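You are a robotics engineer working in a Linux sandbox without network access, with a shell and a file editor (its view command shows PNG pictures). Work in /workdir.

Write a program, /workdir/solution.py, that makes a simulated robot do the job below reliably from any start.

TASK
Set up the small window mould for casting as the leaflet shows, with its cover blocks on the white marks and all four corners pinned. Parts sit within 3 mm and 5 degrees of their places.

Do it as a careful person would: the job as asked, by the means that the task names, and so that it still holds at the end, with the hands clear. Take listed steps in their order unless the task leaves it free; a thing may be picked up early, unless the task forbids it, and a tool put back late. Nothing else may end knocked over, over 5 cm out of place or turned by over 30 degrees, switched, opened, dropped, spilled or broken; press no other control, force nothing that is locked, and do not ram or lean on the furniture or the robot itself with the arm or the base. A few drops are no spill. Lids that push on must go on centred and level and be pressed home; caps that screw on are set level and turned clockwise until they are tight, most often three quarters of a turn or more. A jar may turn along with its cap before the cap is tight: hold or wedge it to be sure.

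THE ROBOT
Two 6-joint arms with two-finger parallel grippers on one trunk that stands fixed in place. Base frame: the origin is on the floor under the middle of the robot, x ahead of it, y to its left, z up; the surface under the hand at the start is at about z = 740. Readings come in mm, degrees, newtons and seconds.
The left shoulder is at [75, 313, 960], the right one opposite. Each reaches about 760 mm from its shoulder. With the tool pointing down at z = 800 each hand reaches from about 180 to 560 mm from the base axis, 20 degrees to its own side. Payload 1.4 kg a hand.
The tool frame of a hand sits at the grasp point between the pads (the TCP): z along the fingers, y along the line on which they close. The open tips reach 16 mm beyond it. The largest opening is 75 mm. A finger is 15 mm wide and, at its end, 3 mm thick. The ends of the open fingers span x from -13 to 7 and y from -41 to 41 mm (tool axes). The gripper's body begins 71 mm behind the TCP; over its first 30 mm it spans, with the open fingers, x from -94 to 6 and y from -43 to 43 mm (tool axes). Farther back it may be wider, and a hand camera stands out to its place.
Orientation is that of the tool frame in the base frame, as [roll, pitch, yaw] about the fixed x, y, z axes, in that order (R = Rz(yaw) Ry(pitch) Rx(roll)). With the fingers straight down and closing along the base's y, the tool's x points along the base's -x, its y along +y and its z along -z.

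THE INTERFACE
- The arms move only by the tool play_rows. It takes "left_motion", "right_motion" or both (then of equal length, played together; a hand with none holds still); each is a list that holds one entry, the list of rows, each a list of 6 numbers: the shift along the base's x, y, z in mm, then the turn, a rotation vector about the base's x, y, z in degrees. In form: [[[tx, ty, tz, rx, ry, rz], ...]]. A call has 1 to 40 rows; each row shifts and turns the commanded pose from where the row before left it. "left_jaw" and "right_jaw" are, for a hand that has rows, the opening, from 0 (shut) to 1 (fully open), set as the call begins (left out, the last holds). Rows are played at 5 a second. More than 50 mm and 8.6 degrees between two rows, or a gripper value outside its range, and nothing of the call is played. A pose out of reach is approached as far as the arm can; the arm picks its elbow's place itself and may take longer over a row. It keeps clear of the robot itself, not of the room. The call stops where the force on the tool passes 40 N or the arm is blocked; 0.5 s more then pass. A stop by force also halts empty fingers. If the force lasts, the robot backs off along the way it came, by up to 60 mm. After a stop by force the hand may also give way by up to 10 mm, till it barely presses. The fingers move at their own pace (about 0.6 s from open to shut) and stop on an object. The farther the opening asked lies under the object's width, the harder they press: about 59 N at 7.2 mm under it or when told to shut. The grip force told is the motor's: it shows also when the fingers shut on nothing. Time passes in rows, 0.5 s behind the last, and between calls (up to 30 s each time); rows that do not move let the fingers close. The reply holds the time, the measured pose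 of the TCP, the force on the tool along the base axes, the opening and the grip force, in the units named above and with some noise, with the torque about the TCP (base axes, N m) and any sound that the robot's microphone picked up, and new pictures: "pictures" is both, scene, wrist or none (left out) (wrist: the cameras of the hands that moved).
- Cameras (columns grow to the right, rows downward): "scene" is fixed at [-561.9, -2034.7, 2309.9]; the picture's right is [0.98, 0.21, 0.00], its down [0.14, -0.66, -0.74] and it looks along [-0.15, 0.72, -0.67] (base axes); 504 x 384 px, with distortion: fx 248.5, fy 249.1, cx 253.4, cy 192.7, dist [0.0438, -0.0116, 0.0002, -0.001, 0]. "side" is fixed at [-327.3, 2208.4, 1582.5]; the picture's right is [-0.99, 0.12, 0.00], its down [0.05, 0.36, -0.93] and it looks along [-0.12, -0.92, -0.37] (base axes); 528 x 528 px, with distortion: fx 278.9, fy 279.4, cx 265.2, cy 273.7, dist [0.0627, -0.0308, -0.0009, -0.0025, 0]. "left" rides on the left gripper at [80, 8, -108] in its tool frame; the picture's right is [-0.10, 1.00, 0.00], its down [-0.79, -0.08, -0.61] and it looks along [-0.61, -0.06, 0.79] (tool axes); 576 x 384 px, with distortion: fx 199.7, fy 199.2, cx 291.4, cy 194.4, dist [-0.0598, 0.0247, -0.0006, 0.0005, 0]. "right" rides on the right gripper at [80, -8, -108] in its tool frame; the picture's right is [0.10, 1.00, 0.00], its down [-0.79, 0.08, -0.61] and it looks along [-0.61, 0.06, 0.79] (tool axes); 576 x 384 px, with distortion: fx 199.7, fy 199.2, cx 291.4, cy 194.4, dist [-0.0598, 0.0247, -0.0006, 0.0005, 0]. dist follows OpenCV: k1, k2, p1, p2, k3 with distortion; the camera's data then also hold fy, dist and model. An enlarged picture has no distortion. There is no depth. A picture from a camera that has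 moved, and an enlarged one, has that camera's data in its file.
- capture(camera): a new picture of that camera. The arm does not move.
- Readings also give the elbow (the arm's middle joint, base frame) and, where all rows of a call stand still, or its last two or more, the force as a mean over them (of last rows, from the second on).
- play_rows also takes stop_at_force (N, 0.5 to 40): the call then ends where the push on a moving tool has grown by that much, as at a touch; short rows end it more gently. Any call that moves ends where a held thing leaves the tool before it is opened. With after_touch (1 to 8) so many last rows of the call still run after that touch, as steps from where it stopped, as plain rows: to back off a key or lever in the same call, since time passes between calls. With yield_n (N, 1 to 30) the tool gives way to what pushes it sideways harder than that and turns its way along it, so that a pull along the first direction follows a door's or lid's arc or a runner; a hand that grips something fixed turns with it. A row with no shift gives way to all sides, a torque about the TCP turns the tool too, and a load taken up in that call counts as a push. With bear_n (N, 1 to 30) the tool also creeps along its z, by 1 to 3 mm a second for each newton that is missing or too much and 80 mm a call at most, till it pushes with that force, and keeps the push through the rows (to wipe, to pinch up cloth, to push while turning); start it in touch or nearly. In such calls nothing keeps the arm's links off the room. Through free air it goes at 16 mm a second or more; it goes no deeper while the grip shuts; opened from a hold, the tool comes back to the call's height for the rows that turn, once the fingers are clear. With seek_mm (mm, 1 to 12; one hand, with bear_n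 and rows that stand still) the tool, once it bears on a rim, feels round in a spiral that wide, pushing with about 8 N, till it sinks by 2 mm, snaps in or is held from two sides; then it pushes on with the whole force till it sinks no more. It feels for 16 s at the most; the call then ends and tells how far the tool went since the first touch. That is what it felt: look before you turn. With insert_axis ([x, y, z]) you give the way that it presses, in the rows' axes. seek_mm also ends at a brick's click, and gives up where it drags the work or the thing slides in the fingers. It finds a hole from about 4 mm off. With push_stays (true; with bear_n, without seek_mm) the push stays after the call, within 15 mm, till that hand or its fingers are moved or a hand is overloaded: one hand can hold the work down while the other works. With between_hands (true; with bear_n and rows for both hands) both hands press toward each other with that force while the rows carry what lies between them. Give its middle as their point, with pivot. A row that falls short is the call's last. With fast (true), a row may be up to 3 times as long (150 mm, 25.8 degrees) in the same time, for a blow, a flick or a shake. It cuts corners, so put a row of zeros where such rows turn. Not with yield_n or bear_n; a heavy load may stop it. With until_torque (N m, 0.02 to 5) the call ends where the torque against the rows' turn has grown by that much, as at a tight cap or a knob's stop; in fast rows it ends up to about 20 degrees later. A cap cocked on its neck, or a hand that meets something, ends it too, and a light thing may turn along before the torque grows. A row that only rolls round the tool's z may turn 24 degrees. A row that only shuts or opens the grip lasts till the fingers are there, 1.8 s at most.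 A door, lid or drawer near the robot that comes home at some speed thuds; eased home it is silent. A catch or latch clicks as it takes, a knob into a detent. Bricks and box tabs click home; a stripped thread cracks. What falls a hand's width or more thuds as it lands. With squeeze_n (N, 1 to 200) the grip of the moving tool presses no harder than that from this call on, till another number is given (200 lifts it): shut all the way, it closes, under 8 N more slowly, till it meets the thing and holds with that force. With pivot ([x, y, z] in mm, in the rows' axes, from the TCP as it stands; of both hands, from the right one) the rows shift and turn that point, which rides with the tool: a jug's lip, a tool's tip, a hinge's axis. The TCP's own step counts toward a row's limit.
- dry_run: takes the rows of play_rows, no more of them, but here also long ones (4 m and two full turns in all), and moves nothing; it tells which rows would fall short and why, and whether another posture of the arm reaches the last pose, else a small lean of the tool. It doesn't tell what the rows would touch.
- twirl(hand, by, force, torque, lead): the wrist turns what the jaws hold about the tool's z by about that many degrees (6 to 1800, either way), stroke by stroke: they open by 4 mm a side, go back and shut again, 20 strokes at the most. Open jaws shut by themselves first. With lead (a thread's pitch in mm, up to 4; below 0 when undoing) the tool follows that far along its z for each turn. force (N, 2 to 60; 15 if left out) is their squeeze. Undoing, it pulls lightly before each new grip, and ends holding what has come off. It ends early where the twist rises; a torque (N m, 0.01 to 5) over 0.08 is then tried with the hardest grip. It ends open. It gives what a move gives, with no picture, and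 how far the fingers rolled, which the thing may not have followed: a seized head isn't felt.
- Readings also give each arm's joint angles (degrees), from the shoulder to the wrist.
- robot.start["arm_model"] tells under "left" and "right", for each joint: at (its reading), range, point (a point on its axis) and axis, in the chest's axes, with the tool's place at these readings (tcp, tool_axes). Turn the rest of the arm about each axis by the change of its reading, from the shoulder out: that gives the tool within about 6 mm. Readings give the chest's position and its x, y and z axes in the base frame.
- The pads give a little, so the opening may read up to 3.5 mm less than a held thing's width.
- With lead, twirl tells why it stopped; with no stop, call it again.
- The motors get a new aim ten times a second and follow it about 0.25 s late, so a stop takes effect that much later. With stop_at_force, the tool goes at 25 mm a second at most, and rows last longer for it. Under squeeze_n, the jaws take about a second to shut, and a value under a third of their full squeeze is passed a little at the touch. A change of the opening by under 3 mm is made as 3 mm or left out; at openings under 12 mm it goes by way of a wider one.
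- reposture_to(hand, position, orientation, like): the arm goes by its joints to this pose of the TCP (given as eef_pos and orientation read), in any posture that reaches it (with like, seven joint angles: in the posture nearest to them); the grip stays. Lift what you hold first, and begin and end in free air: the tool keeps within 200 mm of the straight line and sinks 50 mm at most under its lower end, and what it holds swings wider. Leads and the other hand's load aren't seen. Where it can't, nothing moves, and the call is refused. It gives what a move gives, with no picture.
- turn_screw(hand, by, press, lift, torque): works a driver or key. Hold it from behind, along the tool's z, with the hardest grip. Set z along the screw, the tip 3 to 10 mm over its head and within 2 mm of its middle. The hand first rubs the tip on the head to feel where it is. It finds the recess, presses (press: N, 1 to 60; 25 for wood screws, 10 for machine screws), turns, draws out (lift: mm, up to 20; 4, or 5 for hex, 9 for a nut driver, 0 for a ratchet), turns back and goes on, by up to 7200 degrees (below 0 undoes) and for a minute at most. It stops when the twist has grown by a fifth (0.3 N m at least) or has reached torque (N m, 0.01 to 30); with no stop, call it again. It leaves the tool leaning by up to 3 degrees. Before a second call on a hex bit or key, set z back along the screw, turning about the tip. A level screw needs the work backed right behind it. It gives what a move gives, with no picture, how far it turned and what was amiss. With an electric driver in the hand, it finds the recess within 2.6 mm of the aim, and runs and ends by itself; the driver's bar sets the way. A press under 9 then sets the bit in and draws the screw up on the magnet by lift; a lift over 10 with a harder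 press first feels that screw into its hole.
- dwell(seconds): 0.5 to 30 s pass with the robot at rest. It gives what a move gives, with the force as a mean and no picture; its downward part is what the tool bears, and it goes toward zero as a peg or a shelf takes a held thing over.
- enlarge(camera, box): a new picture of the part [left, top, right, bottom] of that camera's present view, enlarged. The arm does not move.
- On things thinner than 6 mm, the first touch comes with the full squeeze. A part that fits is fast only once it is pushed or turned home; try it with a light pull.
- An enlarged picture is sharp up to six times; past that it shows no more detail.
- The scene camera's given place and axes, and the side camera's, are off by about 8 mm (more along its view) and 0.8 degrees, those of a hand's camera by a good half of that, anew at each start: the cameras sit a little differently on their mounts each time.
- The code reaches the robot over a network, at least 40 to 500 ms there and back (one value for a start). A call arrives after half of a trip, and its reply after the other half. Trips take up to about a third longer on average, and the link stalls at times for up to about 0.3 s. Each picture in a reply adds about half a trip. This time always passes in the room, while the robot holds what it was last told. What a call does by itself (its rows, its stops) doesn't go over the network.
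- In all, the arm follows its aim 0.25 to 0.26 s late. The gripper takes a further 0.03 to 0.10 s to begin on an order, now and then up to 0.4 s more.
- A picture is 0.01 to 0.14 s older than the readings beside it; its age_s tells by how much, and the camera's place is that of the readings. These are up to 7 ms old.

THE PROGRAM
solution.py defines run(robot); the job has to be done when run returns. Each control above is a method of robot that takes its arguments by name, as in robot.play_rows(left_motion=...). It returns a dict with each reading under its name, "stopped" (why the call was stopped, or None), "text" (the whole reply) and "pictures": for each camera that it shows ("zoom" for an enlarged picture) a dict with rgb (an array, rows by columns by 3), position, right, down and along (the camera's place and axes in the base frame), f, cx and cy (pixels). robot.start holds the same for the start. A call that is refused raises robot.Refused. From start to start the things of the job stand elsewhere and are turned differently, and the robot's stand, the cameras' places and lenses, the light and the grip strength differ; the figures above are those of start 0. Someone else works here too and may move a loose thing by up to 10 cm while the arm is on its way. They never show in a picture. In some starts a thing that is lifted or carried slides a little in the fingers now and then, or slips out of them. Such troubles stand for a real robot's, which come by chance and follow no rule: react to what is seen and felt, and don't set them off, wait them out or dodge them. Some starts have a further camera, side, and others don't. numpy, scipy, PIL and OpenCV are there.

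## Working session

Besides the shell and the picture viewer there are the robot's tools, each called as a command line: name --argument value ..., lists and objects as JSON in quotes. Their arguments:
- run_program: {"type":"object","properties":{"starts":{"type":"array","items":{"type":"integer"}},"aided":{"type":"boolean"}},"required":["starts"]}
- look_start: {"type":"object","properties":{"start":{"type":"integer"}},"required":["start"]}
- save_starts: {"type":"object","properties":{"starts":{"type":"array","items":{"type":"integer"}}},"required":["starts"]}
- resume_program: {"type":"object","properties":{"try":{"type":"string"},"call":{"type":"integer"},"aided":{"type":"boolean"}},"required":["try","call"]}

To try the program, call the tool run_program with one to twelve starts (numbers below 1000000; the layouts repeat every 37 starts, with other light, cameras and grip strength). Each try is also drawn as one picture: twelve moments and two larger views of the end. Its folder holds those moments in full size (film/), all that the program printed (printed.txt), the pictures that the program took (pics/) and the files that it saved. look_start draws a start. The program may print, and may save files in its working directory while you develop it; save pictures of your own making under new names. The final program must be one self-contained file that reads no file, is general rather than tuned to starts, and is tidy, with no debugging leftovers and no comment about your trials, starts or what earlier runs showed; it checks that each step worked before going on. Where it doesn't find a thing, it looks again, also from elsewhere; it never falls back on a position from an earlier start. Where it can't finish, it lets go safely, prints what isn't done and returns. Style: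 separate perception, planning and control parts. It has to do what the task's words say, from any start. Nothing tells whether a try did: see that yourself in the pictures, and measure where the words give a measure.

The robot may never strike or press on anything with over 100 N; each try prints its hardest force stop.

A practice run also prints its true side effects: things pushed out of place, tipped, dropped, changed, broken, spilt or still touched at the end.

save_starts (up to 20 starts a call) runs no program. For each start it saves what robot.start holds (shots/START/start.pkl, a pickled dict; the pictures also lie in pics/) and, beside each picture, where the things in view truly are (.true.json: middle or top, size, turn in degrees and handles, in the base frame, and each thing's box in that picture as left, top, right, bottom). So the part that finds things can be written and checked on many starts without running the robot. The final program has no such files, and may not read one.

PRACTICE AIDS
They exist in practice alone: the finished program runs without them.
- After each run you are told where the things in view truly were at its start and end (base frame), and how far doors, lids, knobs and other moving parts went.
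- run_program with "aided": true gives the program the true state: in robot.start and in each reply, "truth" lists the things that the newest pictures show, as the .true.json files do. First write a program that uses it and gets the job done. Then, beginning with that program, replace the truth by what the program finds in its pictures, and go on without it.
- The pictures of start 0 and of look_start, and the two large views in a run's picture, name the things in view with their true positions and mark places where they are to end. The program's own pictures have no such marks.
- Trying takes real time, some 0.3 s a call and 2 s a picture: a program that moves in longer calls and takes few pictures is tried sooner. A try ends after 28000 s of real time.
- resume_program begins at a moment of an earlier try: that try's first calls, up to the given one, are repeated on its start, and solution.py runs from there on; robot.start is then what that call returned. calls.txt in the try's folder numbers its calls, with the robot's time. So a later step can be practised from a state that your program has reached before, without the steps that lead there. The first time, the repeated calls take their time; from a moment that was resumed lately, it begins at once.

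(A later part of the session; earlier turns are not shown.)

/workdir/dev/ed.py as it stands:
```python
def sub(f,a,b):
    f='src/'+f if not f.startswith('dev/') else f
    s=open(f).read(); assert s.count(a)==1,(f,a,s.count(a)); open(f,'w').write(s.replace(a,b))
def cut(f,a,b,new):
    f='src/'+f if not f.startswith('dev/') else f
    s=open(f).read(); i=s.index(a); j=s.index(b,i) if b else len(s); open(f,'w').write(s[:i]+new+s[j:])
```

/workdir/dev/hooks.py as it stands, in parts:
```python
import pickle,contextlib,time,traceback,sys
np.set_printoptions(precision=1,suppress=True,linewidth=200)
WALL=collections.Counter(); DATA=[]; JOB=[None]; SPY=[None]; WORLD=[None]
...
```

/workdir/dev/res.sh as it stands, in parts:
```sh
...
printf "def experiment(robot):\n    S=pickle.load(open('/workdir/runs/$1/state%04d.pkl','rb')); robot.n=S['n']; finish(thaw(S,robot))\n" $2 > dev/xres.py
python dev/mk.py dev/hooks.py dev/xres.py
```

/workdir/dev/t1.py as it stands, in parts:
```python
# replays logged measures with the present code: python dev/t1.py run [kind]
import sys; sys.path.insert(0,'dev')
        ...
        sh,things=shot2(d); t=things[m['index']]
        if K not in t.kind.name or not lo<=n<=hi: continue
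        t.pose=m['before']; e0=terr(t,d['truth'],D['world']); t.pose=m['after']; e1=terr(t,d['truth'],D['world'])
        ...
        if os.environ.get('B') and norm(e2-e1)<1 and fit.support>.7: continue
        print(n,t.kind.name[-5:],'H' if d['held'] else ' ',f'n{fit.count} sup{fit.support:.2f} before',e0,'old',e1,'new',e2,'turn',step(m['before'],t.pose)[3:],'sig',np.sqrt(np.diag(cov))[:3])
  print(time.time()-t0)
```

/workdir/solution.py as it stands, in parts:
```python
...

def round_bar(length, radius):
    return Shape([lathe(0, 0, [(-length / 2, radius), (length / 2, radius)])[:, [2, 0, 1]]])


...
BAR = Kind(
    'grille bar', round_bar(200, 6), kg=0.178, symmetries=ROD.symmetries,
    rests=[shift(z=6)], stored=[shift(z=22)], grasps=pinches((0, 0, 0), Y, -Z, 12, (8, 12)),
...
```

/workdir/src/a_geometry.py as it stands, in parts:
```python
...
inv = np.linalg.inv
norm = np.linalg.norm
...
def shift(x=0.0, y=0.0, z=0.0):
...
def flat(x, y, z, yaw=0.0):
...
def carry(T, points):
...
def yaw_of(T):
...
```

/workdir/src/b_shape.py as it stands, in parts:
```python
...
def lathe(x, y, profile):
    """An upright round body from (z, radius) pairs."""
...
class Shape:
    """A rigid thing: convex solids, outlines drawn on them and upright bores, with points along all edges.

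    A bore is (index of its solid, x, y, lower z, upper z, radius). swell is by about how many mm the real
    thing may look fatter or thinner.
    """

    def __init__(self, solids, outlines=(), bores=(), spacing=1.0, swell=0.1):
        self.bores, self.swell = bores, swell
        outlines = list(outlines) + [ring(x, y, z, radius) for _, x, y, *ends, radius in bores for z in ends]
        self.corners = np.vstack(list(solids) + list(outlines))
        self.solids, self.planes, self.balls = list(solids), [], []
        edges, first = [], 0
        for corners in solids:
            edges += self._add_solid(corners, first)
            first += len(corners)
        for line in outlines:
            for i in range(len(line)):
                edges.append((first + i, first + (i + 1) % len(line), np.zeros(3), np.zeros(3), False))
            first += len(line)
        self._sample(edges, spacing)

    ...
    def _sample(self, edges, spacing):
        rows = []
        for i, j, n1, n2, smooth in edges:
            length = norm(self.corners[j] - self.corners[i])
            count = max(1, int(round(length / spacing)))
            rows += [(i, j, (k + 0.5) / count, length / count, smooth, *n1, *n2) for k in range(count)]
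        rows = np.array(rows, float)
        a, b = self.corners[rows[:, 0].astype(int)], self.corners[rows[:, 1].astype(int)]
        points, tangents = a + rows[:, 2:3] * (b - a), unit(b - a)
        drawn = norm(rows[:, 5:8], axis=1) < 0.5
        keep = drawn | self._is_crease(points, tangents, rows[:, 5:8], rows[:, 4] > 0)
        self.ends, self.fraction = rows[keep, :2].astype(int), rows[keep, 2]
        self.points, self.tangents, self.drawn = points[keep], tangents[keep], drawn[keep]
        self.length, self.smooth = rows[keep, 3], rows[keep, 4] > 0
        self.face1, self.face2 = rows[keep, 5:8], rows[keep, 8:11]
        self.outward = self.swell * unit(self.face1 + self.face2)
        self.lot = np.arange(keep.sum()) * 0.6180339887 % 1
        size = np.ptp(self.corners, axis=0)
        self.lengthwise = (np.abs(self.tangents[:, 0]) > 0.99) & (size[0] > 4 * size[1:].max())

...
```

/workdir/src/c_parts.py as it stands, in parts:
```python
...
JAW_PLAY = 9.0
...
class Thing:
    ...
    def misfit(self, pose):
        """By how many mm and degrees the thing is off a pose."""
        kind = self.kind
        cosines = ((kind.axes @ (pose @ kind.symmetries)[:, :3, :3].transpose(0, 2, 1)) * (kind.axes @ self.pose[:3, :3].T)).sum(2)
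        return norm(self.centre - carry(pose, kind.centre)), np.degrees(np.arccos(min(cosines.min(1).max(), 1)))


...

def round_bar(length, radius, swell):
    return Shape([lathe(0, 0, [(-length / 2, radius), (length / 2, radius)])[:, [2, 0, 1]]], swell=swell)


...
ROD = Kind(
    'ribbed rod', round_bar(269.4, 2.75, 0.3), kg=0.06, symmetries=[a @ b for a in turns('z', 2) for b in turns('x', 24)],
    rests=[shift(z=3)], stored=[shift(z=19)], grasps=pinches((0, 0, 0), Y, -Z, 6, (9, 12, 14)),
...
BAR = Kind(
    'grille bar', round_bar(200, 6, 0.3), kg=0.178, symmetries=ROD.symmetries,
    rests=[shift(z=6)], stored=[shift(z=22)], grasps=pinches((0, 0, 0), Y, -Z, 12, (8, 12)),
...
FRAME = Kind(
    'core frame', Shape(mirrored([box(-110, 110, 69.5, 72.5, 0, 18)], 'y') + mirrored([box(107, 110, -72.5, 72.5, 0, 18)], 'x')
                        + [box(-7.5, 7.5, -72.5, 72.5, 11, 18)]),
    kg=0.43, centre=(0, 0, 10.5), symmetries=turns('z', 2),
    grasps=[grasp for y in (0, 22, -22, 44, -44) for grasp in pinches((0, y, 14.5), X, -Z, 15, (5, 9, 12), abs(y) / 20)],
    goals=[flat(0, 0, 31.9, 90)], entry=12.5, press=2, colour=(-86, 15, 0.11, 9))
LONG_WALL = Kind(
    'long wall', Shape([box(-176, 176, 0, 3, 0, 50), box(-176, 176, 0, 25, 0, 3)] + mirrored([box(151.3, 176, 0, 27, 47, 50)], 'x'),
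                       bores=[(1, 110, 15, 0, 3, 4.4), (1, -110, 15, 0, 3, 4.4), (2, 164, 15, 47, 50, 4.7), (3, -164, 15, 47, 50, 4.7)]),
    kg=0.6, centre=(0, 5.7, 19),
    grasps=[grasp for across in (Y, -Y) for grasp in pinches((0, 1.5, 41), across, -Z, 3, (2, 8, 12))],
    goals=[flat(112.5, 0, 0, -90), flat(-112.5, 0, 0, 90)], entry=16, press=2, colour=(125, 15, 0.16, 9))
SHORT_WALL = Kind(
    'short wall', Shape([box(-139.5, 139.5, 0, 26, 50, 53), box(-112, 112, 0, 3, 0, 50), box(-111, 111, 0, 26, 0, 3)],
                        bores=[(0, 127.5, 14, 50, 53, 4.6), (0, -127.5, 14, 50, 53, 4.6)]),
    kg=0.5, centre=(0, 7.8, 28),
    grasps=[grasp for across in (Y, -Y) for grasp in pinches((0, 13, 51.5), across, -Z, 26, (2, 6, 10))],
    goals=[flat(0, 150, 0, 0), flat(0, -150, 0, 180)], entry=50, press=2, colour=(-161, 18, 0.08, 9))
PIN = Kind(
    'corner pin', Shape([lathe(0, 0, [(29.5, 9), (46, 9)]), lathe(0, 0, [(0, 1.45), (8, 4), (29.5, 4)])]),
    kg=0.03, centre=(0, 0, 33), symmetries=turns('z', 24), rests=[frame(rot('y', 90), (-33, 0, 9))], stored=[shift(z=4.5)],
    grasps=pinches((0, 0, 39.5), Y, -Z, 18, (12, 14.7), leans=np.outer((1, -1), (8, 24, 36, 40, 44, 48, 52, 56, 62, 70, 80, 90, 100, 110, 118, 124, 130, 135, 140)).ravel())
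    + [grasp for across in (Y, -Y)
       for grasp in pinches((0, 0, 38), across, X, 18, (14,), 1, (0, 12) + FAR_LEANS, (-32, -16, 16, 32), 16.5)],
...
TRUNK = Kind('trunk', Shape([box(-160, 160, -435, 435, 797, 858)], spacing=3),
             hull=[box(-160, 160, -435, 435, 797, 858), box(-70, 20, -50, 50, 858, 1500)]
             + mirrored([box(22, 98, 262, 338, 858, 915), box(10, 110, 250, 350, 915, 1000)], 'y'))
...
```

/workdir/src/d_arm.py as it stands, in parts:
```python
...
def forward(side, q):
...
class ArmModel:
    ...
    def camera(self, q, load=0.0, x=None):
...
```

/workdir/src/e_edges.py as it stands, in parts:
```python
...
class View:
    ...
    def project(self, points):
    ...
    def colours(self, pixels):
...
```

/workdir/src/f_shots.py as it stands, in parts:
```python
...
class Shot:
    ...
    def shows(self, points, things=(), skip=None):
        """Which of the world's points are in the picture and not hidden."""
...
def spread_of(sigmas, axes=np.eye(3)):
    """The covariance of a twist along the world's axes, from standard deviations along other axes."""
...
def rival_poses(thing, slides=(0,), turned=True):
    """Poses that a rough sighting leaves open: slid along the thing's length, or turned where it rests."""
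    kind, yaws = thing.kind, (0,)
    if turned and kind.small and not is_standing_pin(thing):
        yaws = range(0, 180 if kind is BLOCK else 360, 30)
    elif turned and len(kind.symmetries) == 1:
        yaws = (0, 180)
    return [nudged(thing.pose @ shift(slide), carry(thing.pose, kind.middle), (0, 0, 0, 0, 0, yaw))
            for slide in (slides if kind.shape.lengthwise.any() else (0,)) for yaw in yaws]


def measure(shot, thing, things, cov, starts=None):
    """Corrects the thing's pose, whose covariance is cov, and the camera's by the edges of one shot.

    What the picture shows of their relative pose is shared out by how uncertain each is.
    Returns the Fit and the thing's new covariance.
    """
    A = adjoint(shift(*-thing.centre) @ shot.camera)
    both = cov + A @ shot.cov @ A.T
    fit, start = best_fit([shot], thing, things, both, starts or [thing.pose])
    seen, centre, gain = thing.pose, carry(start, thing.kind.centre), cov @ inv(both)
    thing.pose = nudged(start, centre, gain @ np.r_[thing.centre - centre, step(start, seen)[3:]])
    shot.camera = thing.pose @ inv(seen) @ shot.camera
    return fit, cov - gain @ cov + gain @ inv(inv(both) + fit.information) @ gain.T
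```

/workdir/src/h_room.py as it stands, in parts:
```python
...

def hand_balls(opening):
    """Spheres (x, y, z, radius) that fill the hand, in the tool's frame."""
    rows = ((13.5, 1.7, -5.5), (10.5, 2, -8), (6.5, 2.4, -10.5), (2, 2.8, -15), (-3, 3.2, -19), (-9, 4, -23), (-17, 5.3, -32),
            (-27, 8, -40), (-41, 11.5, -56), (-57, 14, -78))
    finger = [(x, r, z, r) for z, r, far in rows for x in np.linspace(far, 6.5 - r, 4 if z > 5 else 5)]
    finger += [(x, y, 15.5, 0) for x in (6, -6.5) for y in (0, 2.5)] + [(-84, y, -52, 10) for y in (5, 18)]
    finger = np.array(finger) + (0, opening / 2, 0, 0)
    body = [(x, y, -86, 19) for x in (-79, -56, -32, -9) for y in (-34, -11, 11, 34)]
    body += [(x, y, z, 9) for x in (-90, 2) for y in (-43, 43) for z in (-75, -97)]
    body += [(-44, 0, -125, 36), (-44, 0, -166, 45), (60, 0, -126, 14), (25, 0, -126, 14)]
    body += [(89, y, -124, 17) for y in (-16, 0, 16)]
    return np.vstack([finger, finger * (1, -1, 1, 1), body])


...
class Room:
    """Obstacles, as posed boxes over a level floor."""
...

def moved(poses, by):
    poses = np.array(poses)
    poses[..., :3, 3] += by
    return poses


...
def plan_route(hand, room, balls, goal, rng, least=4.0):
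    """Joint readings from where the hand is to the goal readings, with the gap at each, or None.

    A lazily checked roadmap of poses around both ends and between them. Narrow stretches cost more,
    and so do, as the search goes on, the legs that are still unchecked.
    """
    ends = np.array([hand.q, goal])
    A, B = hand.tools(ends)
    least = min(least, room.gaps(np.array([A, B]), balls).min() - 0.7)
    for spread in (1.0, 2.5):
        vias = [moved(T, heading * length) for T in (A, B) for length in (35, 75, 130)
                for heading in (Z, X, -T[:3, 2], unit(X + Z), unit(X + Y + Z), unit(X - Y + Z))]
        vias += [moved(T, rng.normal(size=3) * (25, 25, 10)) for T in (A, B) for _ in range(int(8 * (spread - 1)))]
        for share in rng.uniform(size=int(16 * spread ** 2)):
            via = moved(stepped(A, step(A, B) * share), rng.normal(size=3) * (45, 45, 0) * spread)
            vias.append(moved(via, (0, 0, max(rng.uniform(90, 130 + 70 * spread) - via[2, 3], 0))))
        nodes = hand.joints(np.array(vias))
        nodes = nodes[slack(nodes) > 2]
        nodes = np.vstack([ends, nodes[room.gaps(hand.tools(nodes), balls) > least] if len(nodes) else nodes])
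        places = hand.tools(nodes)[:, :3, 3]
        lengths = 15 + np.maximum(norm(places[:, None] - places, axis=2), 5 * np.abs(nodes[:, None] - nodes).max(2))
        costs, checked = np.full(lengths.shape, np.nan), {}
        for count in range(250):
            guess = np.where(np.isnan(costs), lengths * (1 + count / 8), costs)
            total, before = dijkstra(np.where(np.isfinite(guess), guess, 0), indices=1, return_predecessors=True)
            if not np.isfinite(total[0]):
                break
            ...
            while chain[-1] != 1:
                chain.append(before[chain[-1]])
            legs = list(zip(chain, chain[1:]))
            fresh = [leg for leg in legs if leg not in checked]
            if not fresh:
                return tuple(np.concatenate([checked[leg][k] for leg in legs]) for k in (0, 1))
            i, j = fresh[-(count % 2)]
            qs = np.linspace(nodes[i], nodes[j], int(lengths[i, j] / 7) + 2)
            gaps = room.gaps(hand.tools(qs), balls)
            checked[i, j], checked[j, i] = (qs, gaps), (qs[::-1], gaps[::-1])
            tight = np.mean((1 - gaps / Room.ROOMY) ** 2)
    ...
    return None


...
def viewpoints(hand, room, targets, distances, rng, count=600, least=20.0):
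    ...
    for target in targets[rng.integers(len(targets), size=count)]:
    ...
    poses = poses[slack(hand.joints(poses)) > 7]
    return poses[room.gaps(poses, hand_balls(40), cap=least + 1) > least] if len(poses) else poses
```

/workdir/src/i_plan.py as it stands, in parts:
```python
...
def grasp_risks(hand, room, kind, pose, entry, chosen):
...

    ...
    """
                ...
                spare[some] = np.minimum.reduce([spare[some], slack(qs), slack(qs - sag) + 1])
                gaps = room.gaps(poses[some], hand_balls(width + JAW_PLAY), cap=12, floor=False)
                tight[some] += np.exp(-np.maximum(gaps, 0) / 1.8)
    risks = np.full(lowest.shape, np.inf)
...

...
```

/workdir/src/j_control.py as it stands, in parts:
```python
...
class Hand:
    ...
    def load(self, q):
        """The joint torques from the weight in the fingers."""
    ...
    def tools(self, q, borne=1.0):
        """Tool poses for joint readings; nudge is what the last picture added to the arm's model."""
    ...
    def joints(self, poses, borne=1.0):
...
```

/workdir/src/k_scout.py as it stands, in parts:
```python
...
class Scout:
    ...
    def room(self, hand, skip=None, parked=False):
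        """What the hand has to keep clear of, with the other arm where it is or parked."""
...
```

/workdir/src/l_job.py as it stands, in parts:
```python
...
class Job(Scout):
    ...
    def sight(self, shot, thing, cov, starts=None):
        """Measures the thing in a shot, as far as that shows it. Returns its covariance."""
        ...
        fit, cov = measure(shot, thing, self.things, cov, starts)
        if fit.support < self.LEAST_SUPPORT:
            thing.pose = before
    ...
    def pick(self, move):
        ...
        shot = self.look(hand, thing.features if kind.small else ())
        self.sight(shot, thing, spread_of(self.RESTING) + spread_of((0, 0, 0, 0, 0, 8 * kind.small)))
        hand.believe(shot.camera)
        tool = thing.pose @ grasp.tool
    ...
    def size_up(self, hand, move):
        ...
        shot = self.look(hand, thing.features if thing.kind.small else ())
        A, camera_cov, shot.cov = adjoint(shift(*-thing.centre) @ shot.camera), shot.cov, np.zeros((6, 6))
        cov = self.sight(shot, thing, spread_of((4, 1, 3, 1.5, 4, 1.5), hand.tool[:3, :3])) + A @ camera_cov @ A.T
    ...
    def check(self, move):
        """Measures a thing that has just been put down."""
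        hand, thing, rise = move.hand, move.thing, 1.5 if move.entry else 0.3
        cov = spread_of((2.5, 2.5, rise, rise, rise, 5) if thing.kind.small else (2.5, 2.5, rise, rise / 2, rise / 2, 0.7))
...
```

View /workdir/pics/mont.png

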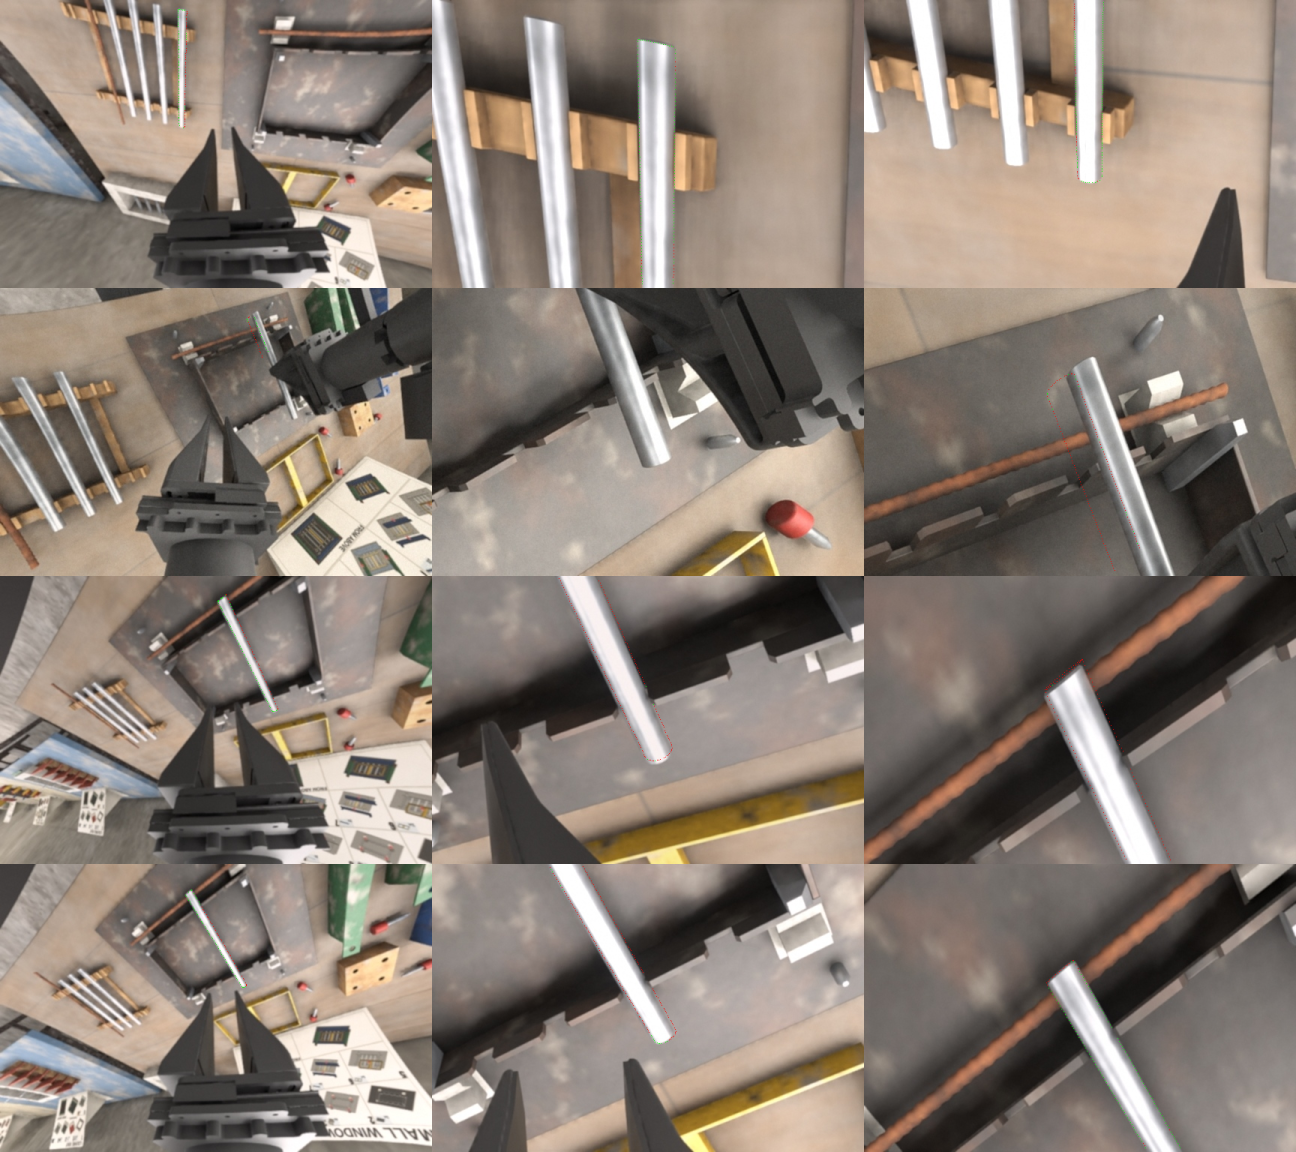

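```bash
cd /workdir; cat > dev/ee.py <<'EOF'
import sys; sys.path.insert(0,'dev')
from ed import *
B='b_shape.py'
sub(B,"""thing may look fatter or thinner.
""","""thing may look fatter or thinner. Of an endless shape only the edges along x are used.
""")
sub(B,"spacing=1.0, swell=0.1):\n        self.bores, self.swell = bores, swell","spacing=1.0, swell=0.1, endless=False):\n        self.bores, self.swell, self.endless = bores, swell, endless")
sub(B,"""        self.ends, self.fraction = rows[keep, :2].astype(int), rows[keep, 2]
""","""        if self.endless:
            keep &= np.abs(tangents[:, 0]) > 0.99
""")
sub('c_parts.py',"""def round_bar(length, radius, swell):
    return Shape([lathe(0, 0, [(-length / 2, radius), (length / 2, radius)])[:, [2, 0, 1]]], swell=swell)
""","""def round_bar(length, radius):
    return Shape([lathe(0, 0, [(-length / 2, radius), (length / 2, radius)])[:, [2, 0, 1]]], swell=0.3, endless=True)
""")
sub('c_parts.py',"round_bar(269.4, 2.75, 0.3)","round_bar(270, 2.8)")
sub('c_parts.py',"round_bar(200, 6, 0.3)","round_bar(200, 6)")
F='f_shots.py'
sub(F,"(slides if kind.shape.lengthwise.any() else (0,))","(slides if kind in (LONG_WALL, SHORT_WALL) else (0,))")
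sub(F,"""def measure(shot,""",'''def bar_ends(shot, thing, things):
    """For each end of a round bar that the shot shows: how far along its axis it is off, and the variance of that.

    The end is where the bar's side stops looking as it does farther in.
    """
    half, radius = thing.kind.shape.corners[:, :2].max(0)
    eye, beyond = carry(inv(thing.pose), shot.camera[:3, 3]), np.arange(-70, 36, 0.25)
    angles = np.arctan2(eye[2], eye[1]) + np.radians(np.linspace(-36, 36, 5))
    for sign in (1, -1):
        side = np.stack(np.broadcast_arrays(sign * (half + beyond[:, None]), radius * np.cos(angles), radius * np.sin(angles)), -1)
        side = carry(thing.pose, side)
        unhidden, found = shot.shows(side[:, 2], things, thing), []
        for view in shot.views:
            local = carry(inv(view.stated) @ shot.views[0].stated @ inv(shot.camera), side)
            seen, pixels = unhidden & view.shows(local[:, 2]), view.project(local)
            red, green, blue = np.log(view.colours(pixels) + 8).transpose(2, 0, 1)
            looks = ndimage.gaussian_filter1d(np.dstack([red - green, blue - green, green / 4]), 1.5, axis=0)
            end = -18.0
            for _ in range(2):
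                inner = seen & (beyond < end - 3) & (beyond > end - 30)
                if inner.sum() < 30:
                    break
                unlike = norm(looks - np.median(looks[inner], axis=0), axis=2).mean(1)
                evidence = np.clip(1 - unlike / (2 * np.percentile(unlike[inner], 75) + 0.035), -0.7, 0.7) * seen
                total = np.cumsum(evidence)
                k = np.argmax(total)
                end = beyond[k]
            else:
                if 40 < k < len(beyond) - 24 and seen[k - 16:k + 16].all() and total[k] - total[k + 20] > 4:
                    mm_per_pixel = 0.25 / norm(pixels[k + 1, 2] - pixels[k, 2])
                    face = radius * max(sign * eye[0] - half, 0) / norm(eye[1:])
                    found.append((sign * (end - face), 0.3 + mm_per_pixel ** 2 + face ** 2))
        if found:
            yield min(found, key=lambda entry: entry[1])


def measure(shot,''')
sub(F,"""    return fit, cov - gain @ cov + gain @ inv(inv(both) + fit.information) @ gain.T
""","""    cov = cov - gain @ cov + gain @ inv(inv(both) + fit.information) @ gain.T
    ends = np.array(list(bar_ends(shot, thing, things) if thing.kind.shape.endless else ()))
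    if len(ends):
        slide, weight = np.average(ends[:, 0], weights=1 / ends[:, 1], returned=True)
        along = np.r_[thing.pose[:3, 0], 0, 0, 0]
        gain = cov @ along / (along @ both @ along + 1 / weight + (np.var(ends[:, 0]) if len(ends) == 2 else 1.5))
        thing.pose, cov = thing.pose @ shift(gain @ along * slide), cov - np.outer(gain, along @ cov)
    return fit, cov
""")
sub('dev/t1.py',"'sig',np.sqrt(np.diag(cov))[:3])","'sig',np.sqrt(np.diag(cov))[:3],np.array(list(bar_ends(sh,t,things))).ravel() if t.kind.shape.endless else '')")
sub('dev/t1.py',"        if K not in","        if t.kind.shape.endless and (d['held'] or abs(m['cov'][2,2])>3): continue\n        if m['starts'] and t.kind.shape.endless: m['starts']=None\n        if K not in")
sub('dev/t1.py',"'old',e1,","")
EOF
python dev/ee.py; export OMP_NUM_THREADS=1; K=rod N=270,480 python dev/t1.py runs/028_start17;  K=bar python dev/t1.py runs/028_start17; K=rod python dev/t1.py runs/028_start13
```

```text
281 d rod   n530 sup0.95 before [-1.  -1.3  0. ] new [ 0.9 -0.4  0. ] turn [ 0.   0.  -0.2] sig [0.9 0.7 0.3] [-0.5  0.3 -0.   0.5]
285 d rod   n143 sup0.97 before [-6.5  1.2  0. ] new [-4.4 -0.5  0. ] turn [-0.  -0.  -0.4] sig [2.5 0.8 0.3] [ 5.  17.2]
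311 d rod   n385 sup0.95 before [ 2.5 -2.   0.5] new [ 0.6 -0.1  0. ] turn [-0.2  0.   0.3] sig [1.  1.2 1.4] [0.5 0.4]
315 d rod   n387 sup0.87 before [ 1.9 -0.8 -2. ] new [ 1.4 -0.5 -1.2] turn [-0.2  0.1 -0.1] sig [0.4 0.3 0.6] [-0.8  0.3]
320 d rod   n528 sup0.94 before [ 0.7  0.  -0.4] new [ 0.8 -0.1 -0.4] turn [-0. -0. -0.] sig [0.2 0.5 0.3] [ 0.   0.4 -0.   0.4]
324 d rod   n151 sup0.99 before [ 0.6  0.1 -0.4] new [-0.   0.1 -0.4] turn [-0.   0.   0.1] sig [0.1 3.  0.3] []
349 d rod   n411 sup0.96 before [-0.5  0.   0.5] new [ 0.3 -0.5  0.5] turn [-0.  -0.   0.1] sig [0.1 0.6 1.5] [-0.5  0.4  0.5  0.3]
354 d rod   n384 sup0.96 before [-0.6  2.3 -5. ] new [ 2.1 -2.  -5. ] turn [ 0.  -0.  -0.2] sig [0.1 1.2 0.3] [1.  0.4]
358 d rod   n123 sup1.00 before [ 2.2  2.6 -5.3] new [ 2.   2.6 -5.3] turn [ 0. -0.  0.] sig [0.1 3.  0.3] []
383 d rod   n479 sup0.95 before [-0.5 -3.   0.5] new [0.  0.1 0.5] turn [ 0.  -0.   0.5] sig [0.2 0.5 1.5] [-0.2  0.4  0.2  0.4]
388 d rod   n467 sup0.95 before [-0.6  0.4 -0. ] new [ 0.2  0.4 -0. ] turn [-0.   0.  -0.3] sig [0.1 0.4 0.3] [ 0.   0.3 -0.   0.4]
392 d rod   n153 sup1.00 before [-0.3  0.5 -0. ] new [ 0.7  0.8 -0. ] turn [-0.  -0.   0.4] sig [0.1 3.  0.3] []
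414 d rod   n468 sup0.91 before [-0.5  1.   0.5] new [-0.   0.1  0.5] turn [-0.3  0.   0.6] sig [0.4 0.6 1.5] [-0.2  0.5  0.5  0.3]
419 d rod   n408 sup0.97 before [ 1.7  2.3 -6.9] new [ 0.   2.3 -6.9] turn [-0.  -0.   0.1] sig [0.1 3.  0.3] []
423 d rod   n127 sup1.00 before [-0.5  4.4 -7.1] new [ 0.3  4.4 -7.1] turn [-0.  -0.  -0.1] sig [0.1 3.  0.3] []
446 d rod   n466 sup0.92 before [-2.5 -5.   0.5] new [ 0.2 -0.2  0.5] turn [-0.   0.  -0.3] sig [0.1 0.5 1.5] [-0.2  0.5  0.5  0.3]
451 d rod   n431 sup0.91 before [-0.3 -5.6 -3.5] new [-0.7 -2.8 -3.4] turn [ 0.  -0.  -0.1] sig [0.1 1.8 0.3] [ 3.2  0.3 -0.8  0.4]
455 d rod   n141 sup1.00 before [-0.9 -3.8 -3.8] new [ 1.6 -3.8 -3.8] turn [-0.  -0.   0.4] sig [0.1 3.  0.3] []
478 d rod   n457 sup0.93 before [-2.5 -7.   0.5] new [-0.  -0.5  0.3] turn [-0.  -0.  -0.1] sig [0.  0.6 1.5] [-1.   0.5 -0.   0.3]
14.739920377731323
714 e bar   n396 sup0.82 before [-1.  -2.6  0. ] new [ 0.3 -0.6 -0. ] turn [0.  0.1 0. ] sig [0.6 0.2 0.3] [-0.2  0.3  0.2  0.5]
718 e bar   n151 sup0.96 before [ 0.4 -0.6  0. ] new [-0.9 -2.3 -0.1] turn [ 0.   0.1 -0. ] sig [1.9 0.3 0.3] [-0.2  4.3]
743 e bar   n374 sup0.86 before [-4.   0.   0.4] new [ 0.6  0.8 -0.1] turn [-0. -0. -0.] sig [0.6 0.2 1.5] [-0.2  0.5  0.8  0.4]
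747 e bar   n391 sup0.77 before [0.6 0.3 1.7] new [0.7 0.7 1.7] turn [-0.   0.   0.4] sig [0.7 0.1 0.3] [-0.5  0.5  0.5  0.3]
751 e bar   n159 sup0.82 before [0.9 0.3 1.5] new [ 1.8 -0.4  1.4] turn [ 0.  -0.   0.1] sig [1.8 0.1 0.3] [0.5 3.4]
763 e bar   n385 sup0.53 before [-47.1   0.4  -3. ] new [-45.2   0.1  -3. ] turn [-0.   0.   0.1] sig [1.2 0.1 0.3] [0.2 0.3]
768 e bar   n137 sup0.55 before [-35.2  -0.5  -2.6] new [-35.4   1.1  -2.6] turn [-0.  -0.  -0.5] sig [3.  0.1 0.3] []
4.8940253257751465
334 d rod   n545 sup0.98 before [nan nan nan] new [nan nan nan] turn [ 0.  -0.   0.2] sig [1.  0.6 0.3] [ 0.2  0.5 -0.5  0.3]
338 d rod   n128 sup0.88 before [nan nan nan] new [nan nan nan] turn [-0.  0. -1.] sig [2.4 1.5 0.3] [-4.5 14. ]
367 d rod   n513 sup0.90 before [nan nan nan] new [nan nan nan] turn [-0.4  0.   0.5] sig [0.9 1.2 1.4] [0.2 0.4]
372 d rod   n362 sup0.90 before [nan nan nan] new [nan nan nan] turn [0.  0.  0.1] sig [0.1 3.  0.3] []
376 d rod   n149 sup0.99 before [nan nan nan] new [nan nan nan] turn [-0.  -0.   0.1] sig [0.1 3.  0.3] []
401 d rod   n542 sup0.96 before [nan nan nan] new [nan nan nan] turn [ 0.  -0.   0.1] sig [0.4 0.6 1.5] [-0.5  0.5  0.5  0.3]
405 d rod   n401 sup0.98 before [nan nan nan] new [nan nan nan] turn [0.  0.  0.1] sig [0.  3.  0.3] []
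409 d rod   n143 sup1.00 before [nan nan nan] new [nan nan nan] turn [ 0. -0.  0.] sig [0.1 3.  0.3] []
431 d rod   n460 sup0.95 before [nan nan nan] new [nan nan nan] turn [ 0.1  0.  -0.1] sig [0.1 0.6 1.5] [-0.5  0.5  0.5  0.3]
436 d rod   n550 sup0.93 before [nan nan nan] new [nan nan nan] turn [ 0.  -0.   0.2] sig [0.7 0.4 0.3] [-0.2  0.4 -0.   0.3]
440 d rod   n159 sup0.91 before [nan nan nan] new [nan nan nan] turn [ 0.  -0.  -0.1] sig [3.  0.5 0.3] []
7.637036085128784
```

```bash
cd /workdir; cat > dev/ee.py <<'EOF'
import sys; sys.path.insert(0,'dev')
from ed import *
R='h_room.py'
sub(R,"""def moved(poses, by):""",'''BODY = Room([(np.eye(4), TRUNK.boxes)])


def body_gaps(side, qs, balls, cap=Room.ROOMY):
    """How far the hand is from where its controller, which goes by the readings, halts it before the trunk."""
    poses, gaps = forward(side, qs), np.full(len(qs), float(cap))
    near = poses[:, 0, 3] < 350
    if near.any():
        gaps[near] = BODY.gaps(poses[near], balls, cap + 8) - 8
    return gaps


def moved(poses, by):''')
sub(R,"""    least = min(least, room.gaps(np.array([A, B]), balls).min() - 0.7)
""","""
    def gaps_at(qs):
        return np.minimum(room.gaps(hand.tools(qs), balls), body_gaps(hand.side, qs, balls))

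    least = min(least, gaps_at(ends).min() - 0.7)
""")
sub(R,"nodes[room.gaps(hand.tools(nodes), balls) > least]","nodes[gaps_at(nodes) > least]")
sub(R,"gaps = room.gaps(hand.tools(qs), balls)\n","gaps = gaps_at(qs)\n")
sub(R,"""    return poses[room.gaps(poses, hand_balls(40), cap=least + 1) > least] if len(poses) else poses""",
"""    if len(poses):
        poses = poses[room.gaps(poses, hand_balls(40), cap=least + 1) > least]
    return poses[body_gaps(hand.side, hand.joints(poses), hand_balls(40), 9) > 8] if len(poses) else poses""")
sub(R,"def hand_balls(opening):","@functools.lru_cache(64)\ndef hand_balls(opening):")
sub('i_plan.py',"""                gaps = room.gaps(poses[some], hand_balls(width + JAW_PLAY), cap=12, floor=False)
""","""                balls = hand_balls(width + JAW_PLAY)
                gaps = np.minimum(room.gaps(poses[some], balls, cap=12, floor=False), body_gaps(hand.side, qs - sag, balls, 12))
""")
L='l_job.py'
sub(L,"""        self.sight(shot, thing, spread_of(self.RESTING) + spread_of((0, 0, 0, 0, 0, 8 * kind.small)))
""","""        self.sight(shot, thing, spread_of((3, 3, 0.3, 0.3, 0.3, 8) if kind.small else (1, 3, 0.3, 0.3, 0.3, 1), flat(0, 0, 0, yaw_of(thing.pose))[:3, :3]))
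""")
sub(L,"""        A, camera_cov, shot.cov =""","""        if thing.kind.shape.endless:
            return
        A, camera_cov, shot.cov =""")
sub(L,"1.5 if move.entry else 0.3","1.5 if move.entry and not move.thing.kind.shape.endless else 0.3")
sub(L,"""        if fit.support < self.LEAST_SUPPORT:""","""        if fit.support < self.LEAST_SUPPORT:""")
sub('c_parts.py',"""        return norm(self.centre - carry(pose, kind.centre)), np""","""        off = carry(inv(pose), self.centre) - kind.centre
        return norm(off * (1, 0.5, 0.5) if kind.shape.endless else off), np""")
H='dev/hooks.py'
sub(H,"np.set_printoptions(precision=1","cv2.setNumThreads(1); np.set_printoptions(precision=1")
EOF
python dev/ee.py; cat > dev/xres.py <<'EOF'
PROFILE=True
STEPS=(FRAME,LONG_WALL,SHORT_WALL,PIN)
EOF
python dev/mk.py dev/hooks.py dev/xres.py; export OMP_NUM_THREADS=1; python - <<'EOF'
import pickle
L=pickle.load(open('dev/layouts.pkl','rb'))
print(type(L), list(L.items())[0] if isinstance(L,dict) else L[0])
EOF
cat dev/q1.py | head -30
```

```text
built 2086 lines
<class 'dict'> (0, ((330, 150), [{'name': 'cover block', 'centre': [469.0, -389.0, 748.0], 'size': [20.0, 28.0, 17.0], 'yaw': -109.0, 'tilt': 0, 'foot_top_z': [740.0, 757.0]}, {'name': 'cover block', 'centre': [468.0, -134.0, 748.0], 'size': [20.0, 28.0, 17.0], 'yaw': 119.0, 'tilt': 0, 'foot_top_z': [740.0, 757.0]}, {'name': 'cover block', 'centre': [503.0, -193.0, 748.0], 'size': [20.0, 28.0, 17.0], 'yaw': 153.0, 'tilt': 0, 'foot_top_z': [740.0, 757.0]}, {'name': 'cover block', 'centre': [374.0, -412.0, 748.0], 'size': [20.0, 28.0, 17.0], 'yaw': 154.0, 'tilt': 0, 'foot_top_z': [740.0, 757.0]}, {'name': 'short grille bar', 'centre': [259.0, -112.0, 762.0], 'size': [200.0, 12.0, 12.0], 'yaw': 9.0, 'tilt': 0, 'foot_top_z':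 [756.0, 768.0]}, {'name': 'short grille bar', 'centre': [265.0, -150.0, 762.0], 'size': [200.0, 12.0, 12.0], 'yaw': 9.0, 'tilt': 0, 'foot_top_z': [756.0, 768.0]}, {'name': 'short grille bar', 'centre': [271.0, -187.0, 762.0], 'size': [200.0, 12.0, 12.0], 'yaw': 9.0, 'tilt': 0, 'foot_top_z': [756.0, 768.0]}, {'name': 'short grille bar', 'centre': [277.0, -225.0, 762.0], 'size': [200.0, 12.0, 12.0], 'yaw': 9.0, 'tilt': 0, 'foot_top_z': [756.0, 768.0]}, {'name': 'ribbed rod', 'centre': [282.0, -262.0, 759.0], 'size': [270.0, 6.0, 6.0], 'yaw': 9.0, 'tilt': 0, 'foot_top_z': [756.0, 762.0]}, {'name': 'ribbed rod', 'centre': [288.0, -300.0, 759.0], 'size': [270.0, 6.0, 6.0], 'yaw': 9.0, 'tilt': 0, 'foot_top_z': [756.0, 762.0]}, {'name': 'core frame', 'centre': [613.0, 76.0, 749.0], 'size': [220.0, 145.0, 18.0], 'yaw': -91.0, 'tilt': 0, 'foot_top_z': [740.0, 758.0]}, {'name': 'long mould wall', 'centre': [363.0, 503.0, 765.0], 'size': [352.0, 27.0, 50.0], 'yaw': -4.0, 'tilt': 0, 'foot_top_z': [740.0, 790.0]}, {'name': 'long mould wall', 'centre': [369.0, 589.0, 765.0], 'size': [352.0, 27.0, 50.0], 'yaw': 180.0, 'tilt': 0, 'foot_top_z': [740.0, 790.0]}, {'name': 'short mould wall', 'centre': [326.0, 393.0, 767.0], 'size': [279.0, 26.0, 53.0], 'yaw': 6.0, 'tilt': 0, 'foot_top_z': [740.0, 793.0]}, {'name': 'short mould wall', 'centre': [320.0, 448.0, 767.0], 'size': [279.0, 26.0, 53.0], 'yaw': 0.0, 'tilt': 0, 'foot_top_z': [740.0, 793.0]}, {'name': 'corner pin', 'centre': [405.0, 652.0, 749.0], 'size': [18.0, 18.0, 46.0], 'yaw': -30.0, 'tilt': 91, 'foot_top_z': [740.0, 759.0]}, {'name': 'corner pin', 'centre': [563.0, 276.0, 749.0], 'size': [18.0, 18.0, 46.0], 'yaw': 94.0, 'tilt': 91, 'foot_top_z': [740.0, 759.0]}, {'name': 'bar rest', 'centre': [274.0, -206.0, 751.0], 'size': [220.0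, 156.0, 23.0], 'yaw': -81.0, 'tilt': 0, 'foot_top_z': [740.0, 763.0]}, {'name': 'cast ventilator', 'centre': [780.0, -300.0, 765.0], 'size': [300.0, 225.0, 50.0], 'yaw': -94.0, 'tilt': 0, 'foot_top_z': [740.0, 790.0]}, {'name': 'pin block', 'centre': [540.0, 415.0, 757.0], 'size': [84.0, 84.0, 34.0], 'yaw': -90.0, 'tilt': 0, 'foot_top_z': [740.0, 774.0]}, {'name': 'corner pin', 'centre': [652.0, 316.0, 749.0], 'size': [18.0, 18.0, 46.0], 'yaw': -110.0, 'tilt': 91, 'foot_top_z': [740.0, 759.0]}, {'name': 'corner pin', 'centre': [651.0, 529.0, 749.0], 'size': [18.0, 18.0, 46.0], 'yaw': 87.0, 'tilt': 91, 'foot_top_z': [740.0, 759.0]}, {'name': 'mould pallet', 'centre': [330.0, 150.0, 764.0], 'size': [370.0, 300.0, 49.0], 'yaw': -90.0, 'tilt': 0, 'foot_top_z': [740.0, 789.0]}]))
import sys; sys.path.insert(0,'dev')
from lib import *
L=pickle.load(open('dev/layouts.pkl','rb'))
d=lambda p:min(np.hypot(p[0]-60,p[1]-s) for s in(300,-300))
for s,(b,T) in sorted(L.items()):
    f=[t for t in T if t['name']=='core frame'][0]; P=flat(*f['centre'],f['yaw'])
    if f['size'][0]<f['size'][1]: P=P@flat(0,0,0,90)
    print(s,b,'frame',f['centre'][:2],round(d(f['centre'])),[round(min(d(carry(P,(0,y*k,0))) for y in(1,-1))) for k in (30,50)],'blocks',sorted([round(d(t['centre'])) for t in T if t['name']=='cover block'])[-2:],'pins',sorted([round(d(t['centre'])) for t in T if t['name']=='corner pin']))
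for s in RUNS:
    things=[Thing(KINDS[n],P) for n,P in pickle.load(open(f'dev/found{s}.pkl','rb'))]; B=inv(things[0].pose)
    print(s,[('S' if is_standing_pin(t) else 'L',*t.centre[:2].round().astype(int).tolist(),round(d(carry(B,t.centre)))) for t in things if t.kind is PIN])
```

```bash
cd /workdir; export OMP_NUM_THREADS=1; python - <<'EOF'
import pickle
L=pickle.load(open('dev/layouts.pkl','rb'))
print(' '.join(f'{s}:{b[0]},{b[1]}' for s,(b,T) in sorted(L.items())))
EOF
```

```text
Traceback (most recent call last):
  File "<stdin>", line 3, in <module>
  File "<stdin>", line 3, in <genexpr>
TypeError: 'NoneType' object is not subscriptable
```

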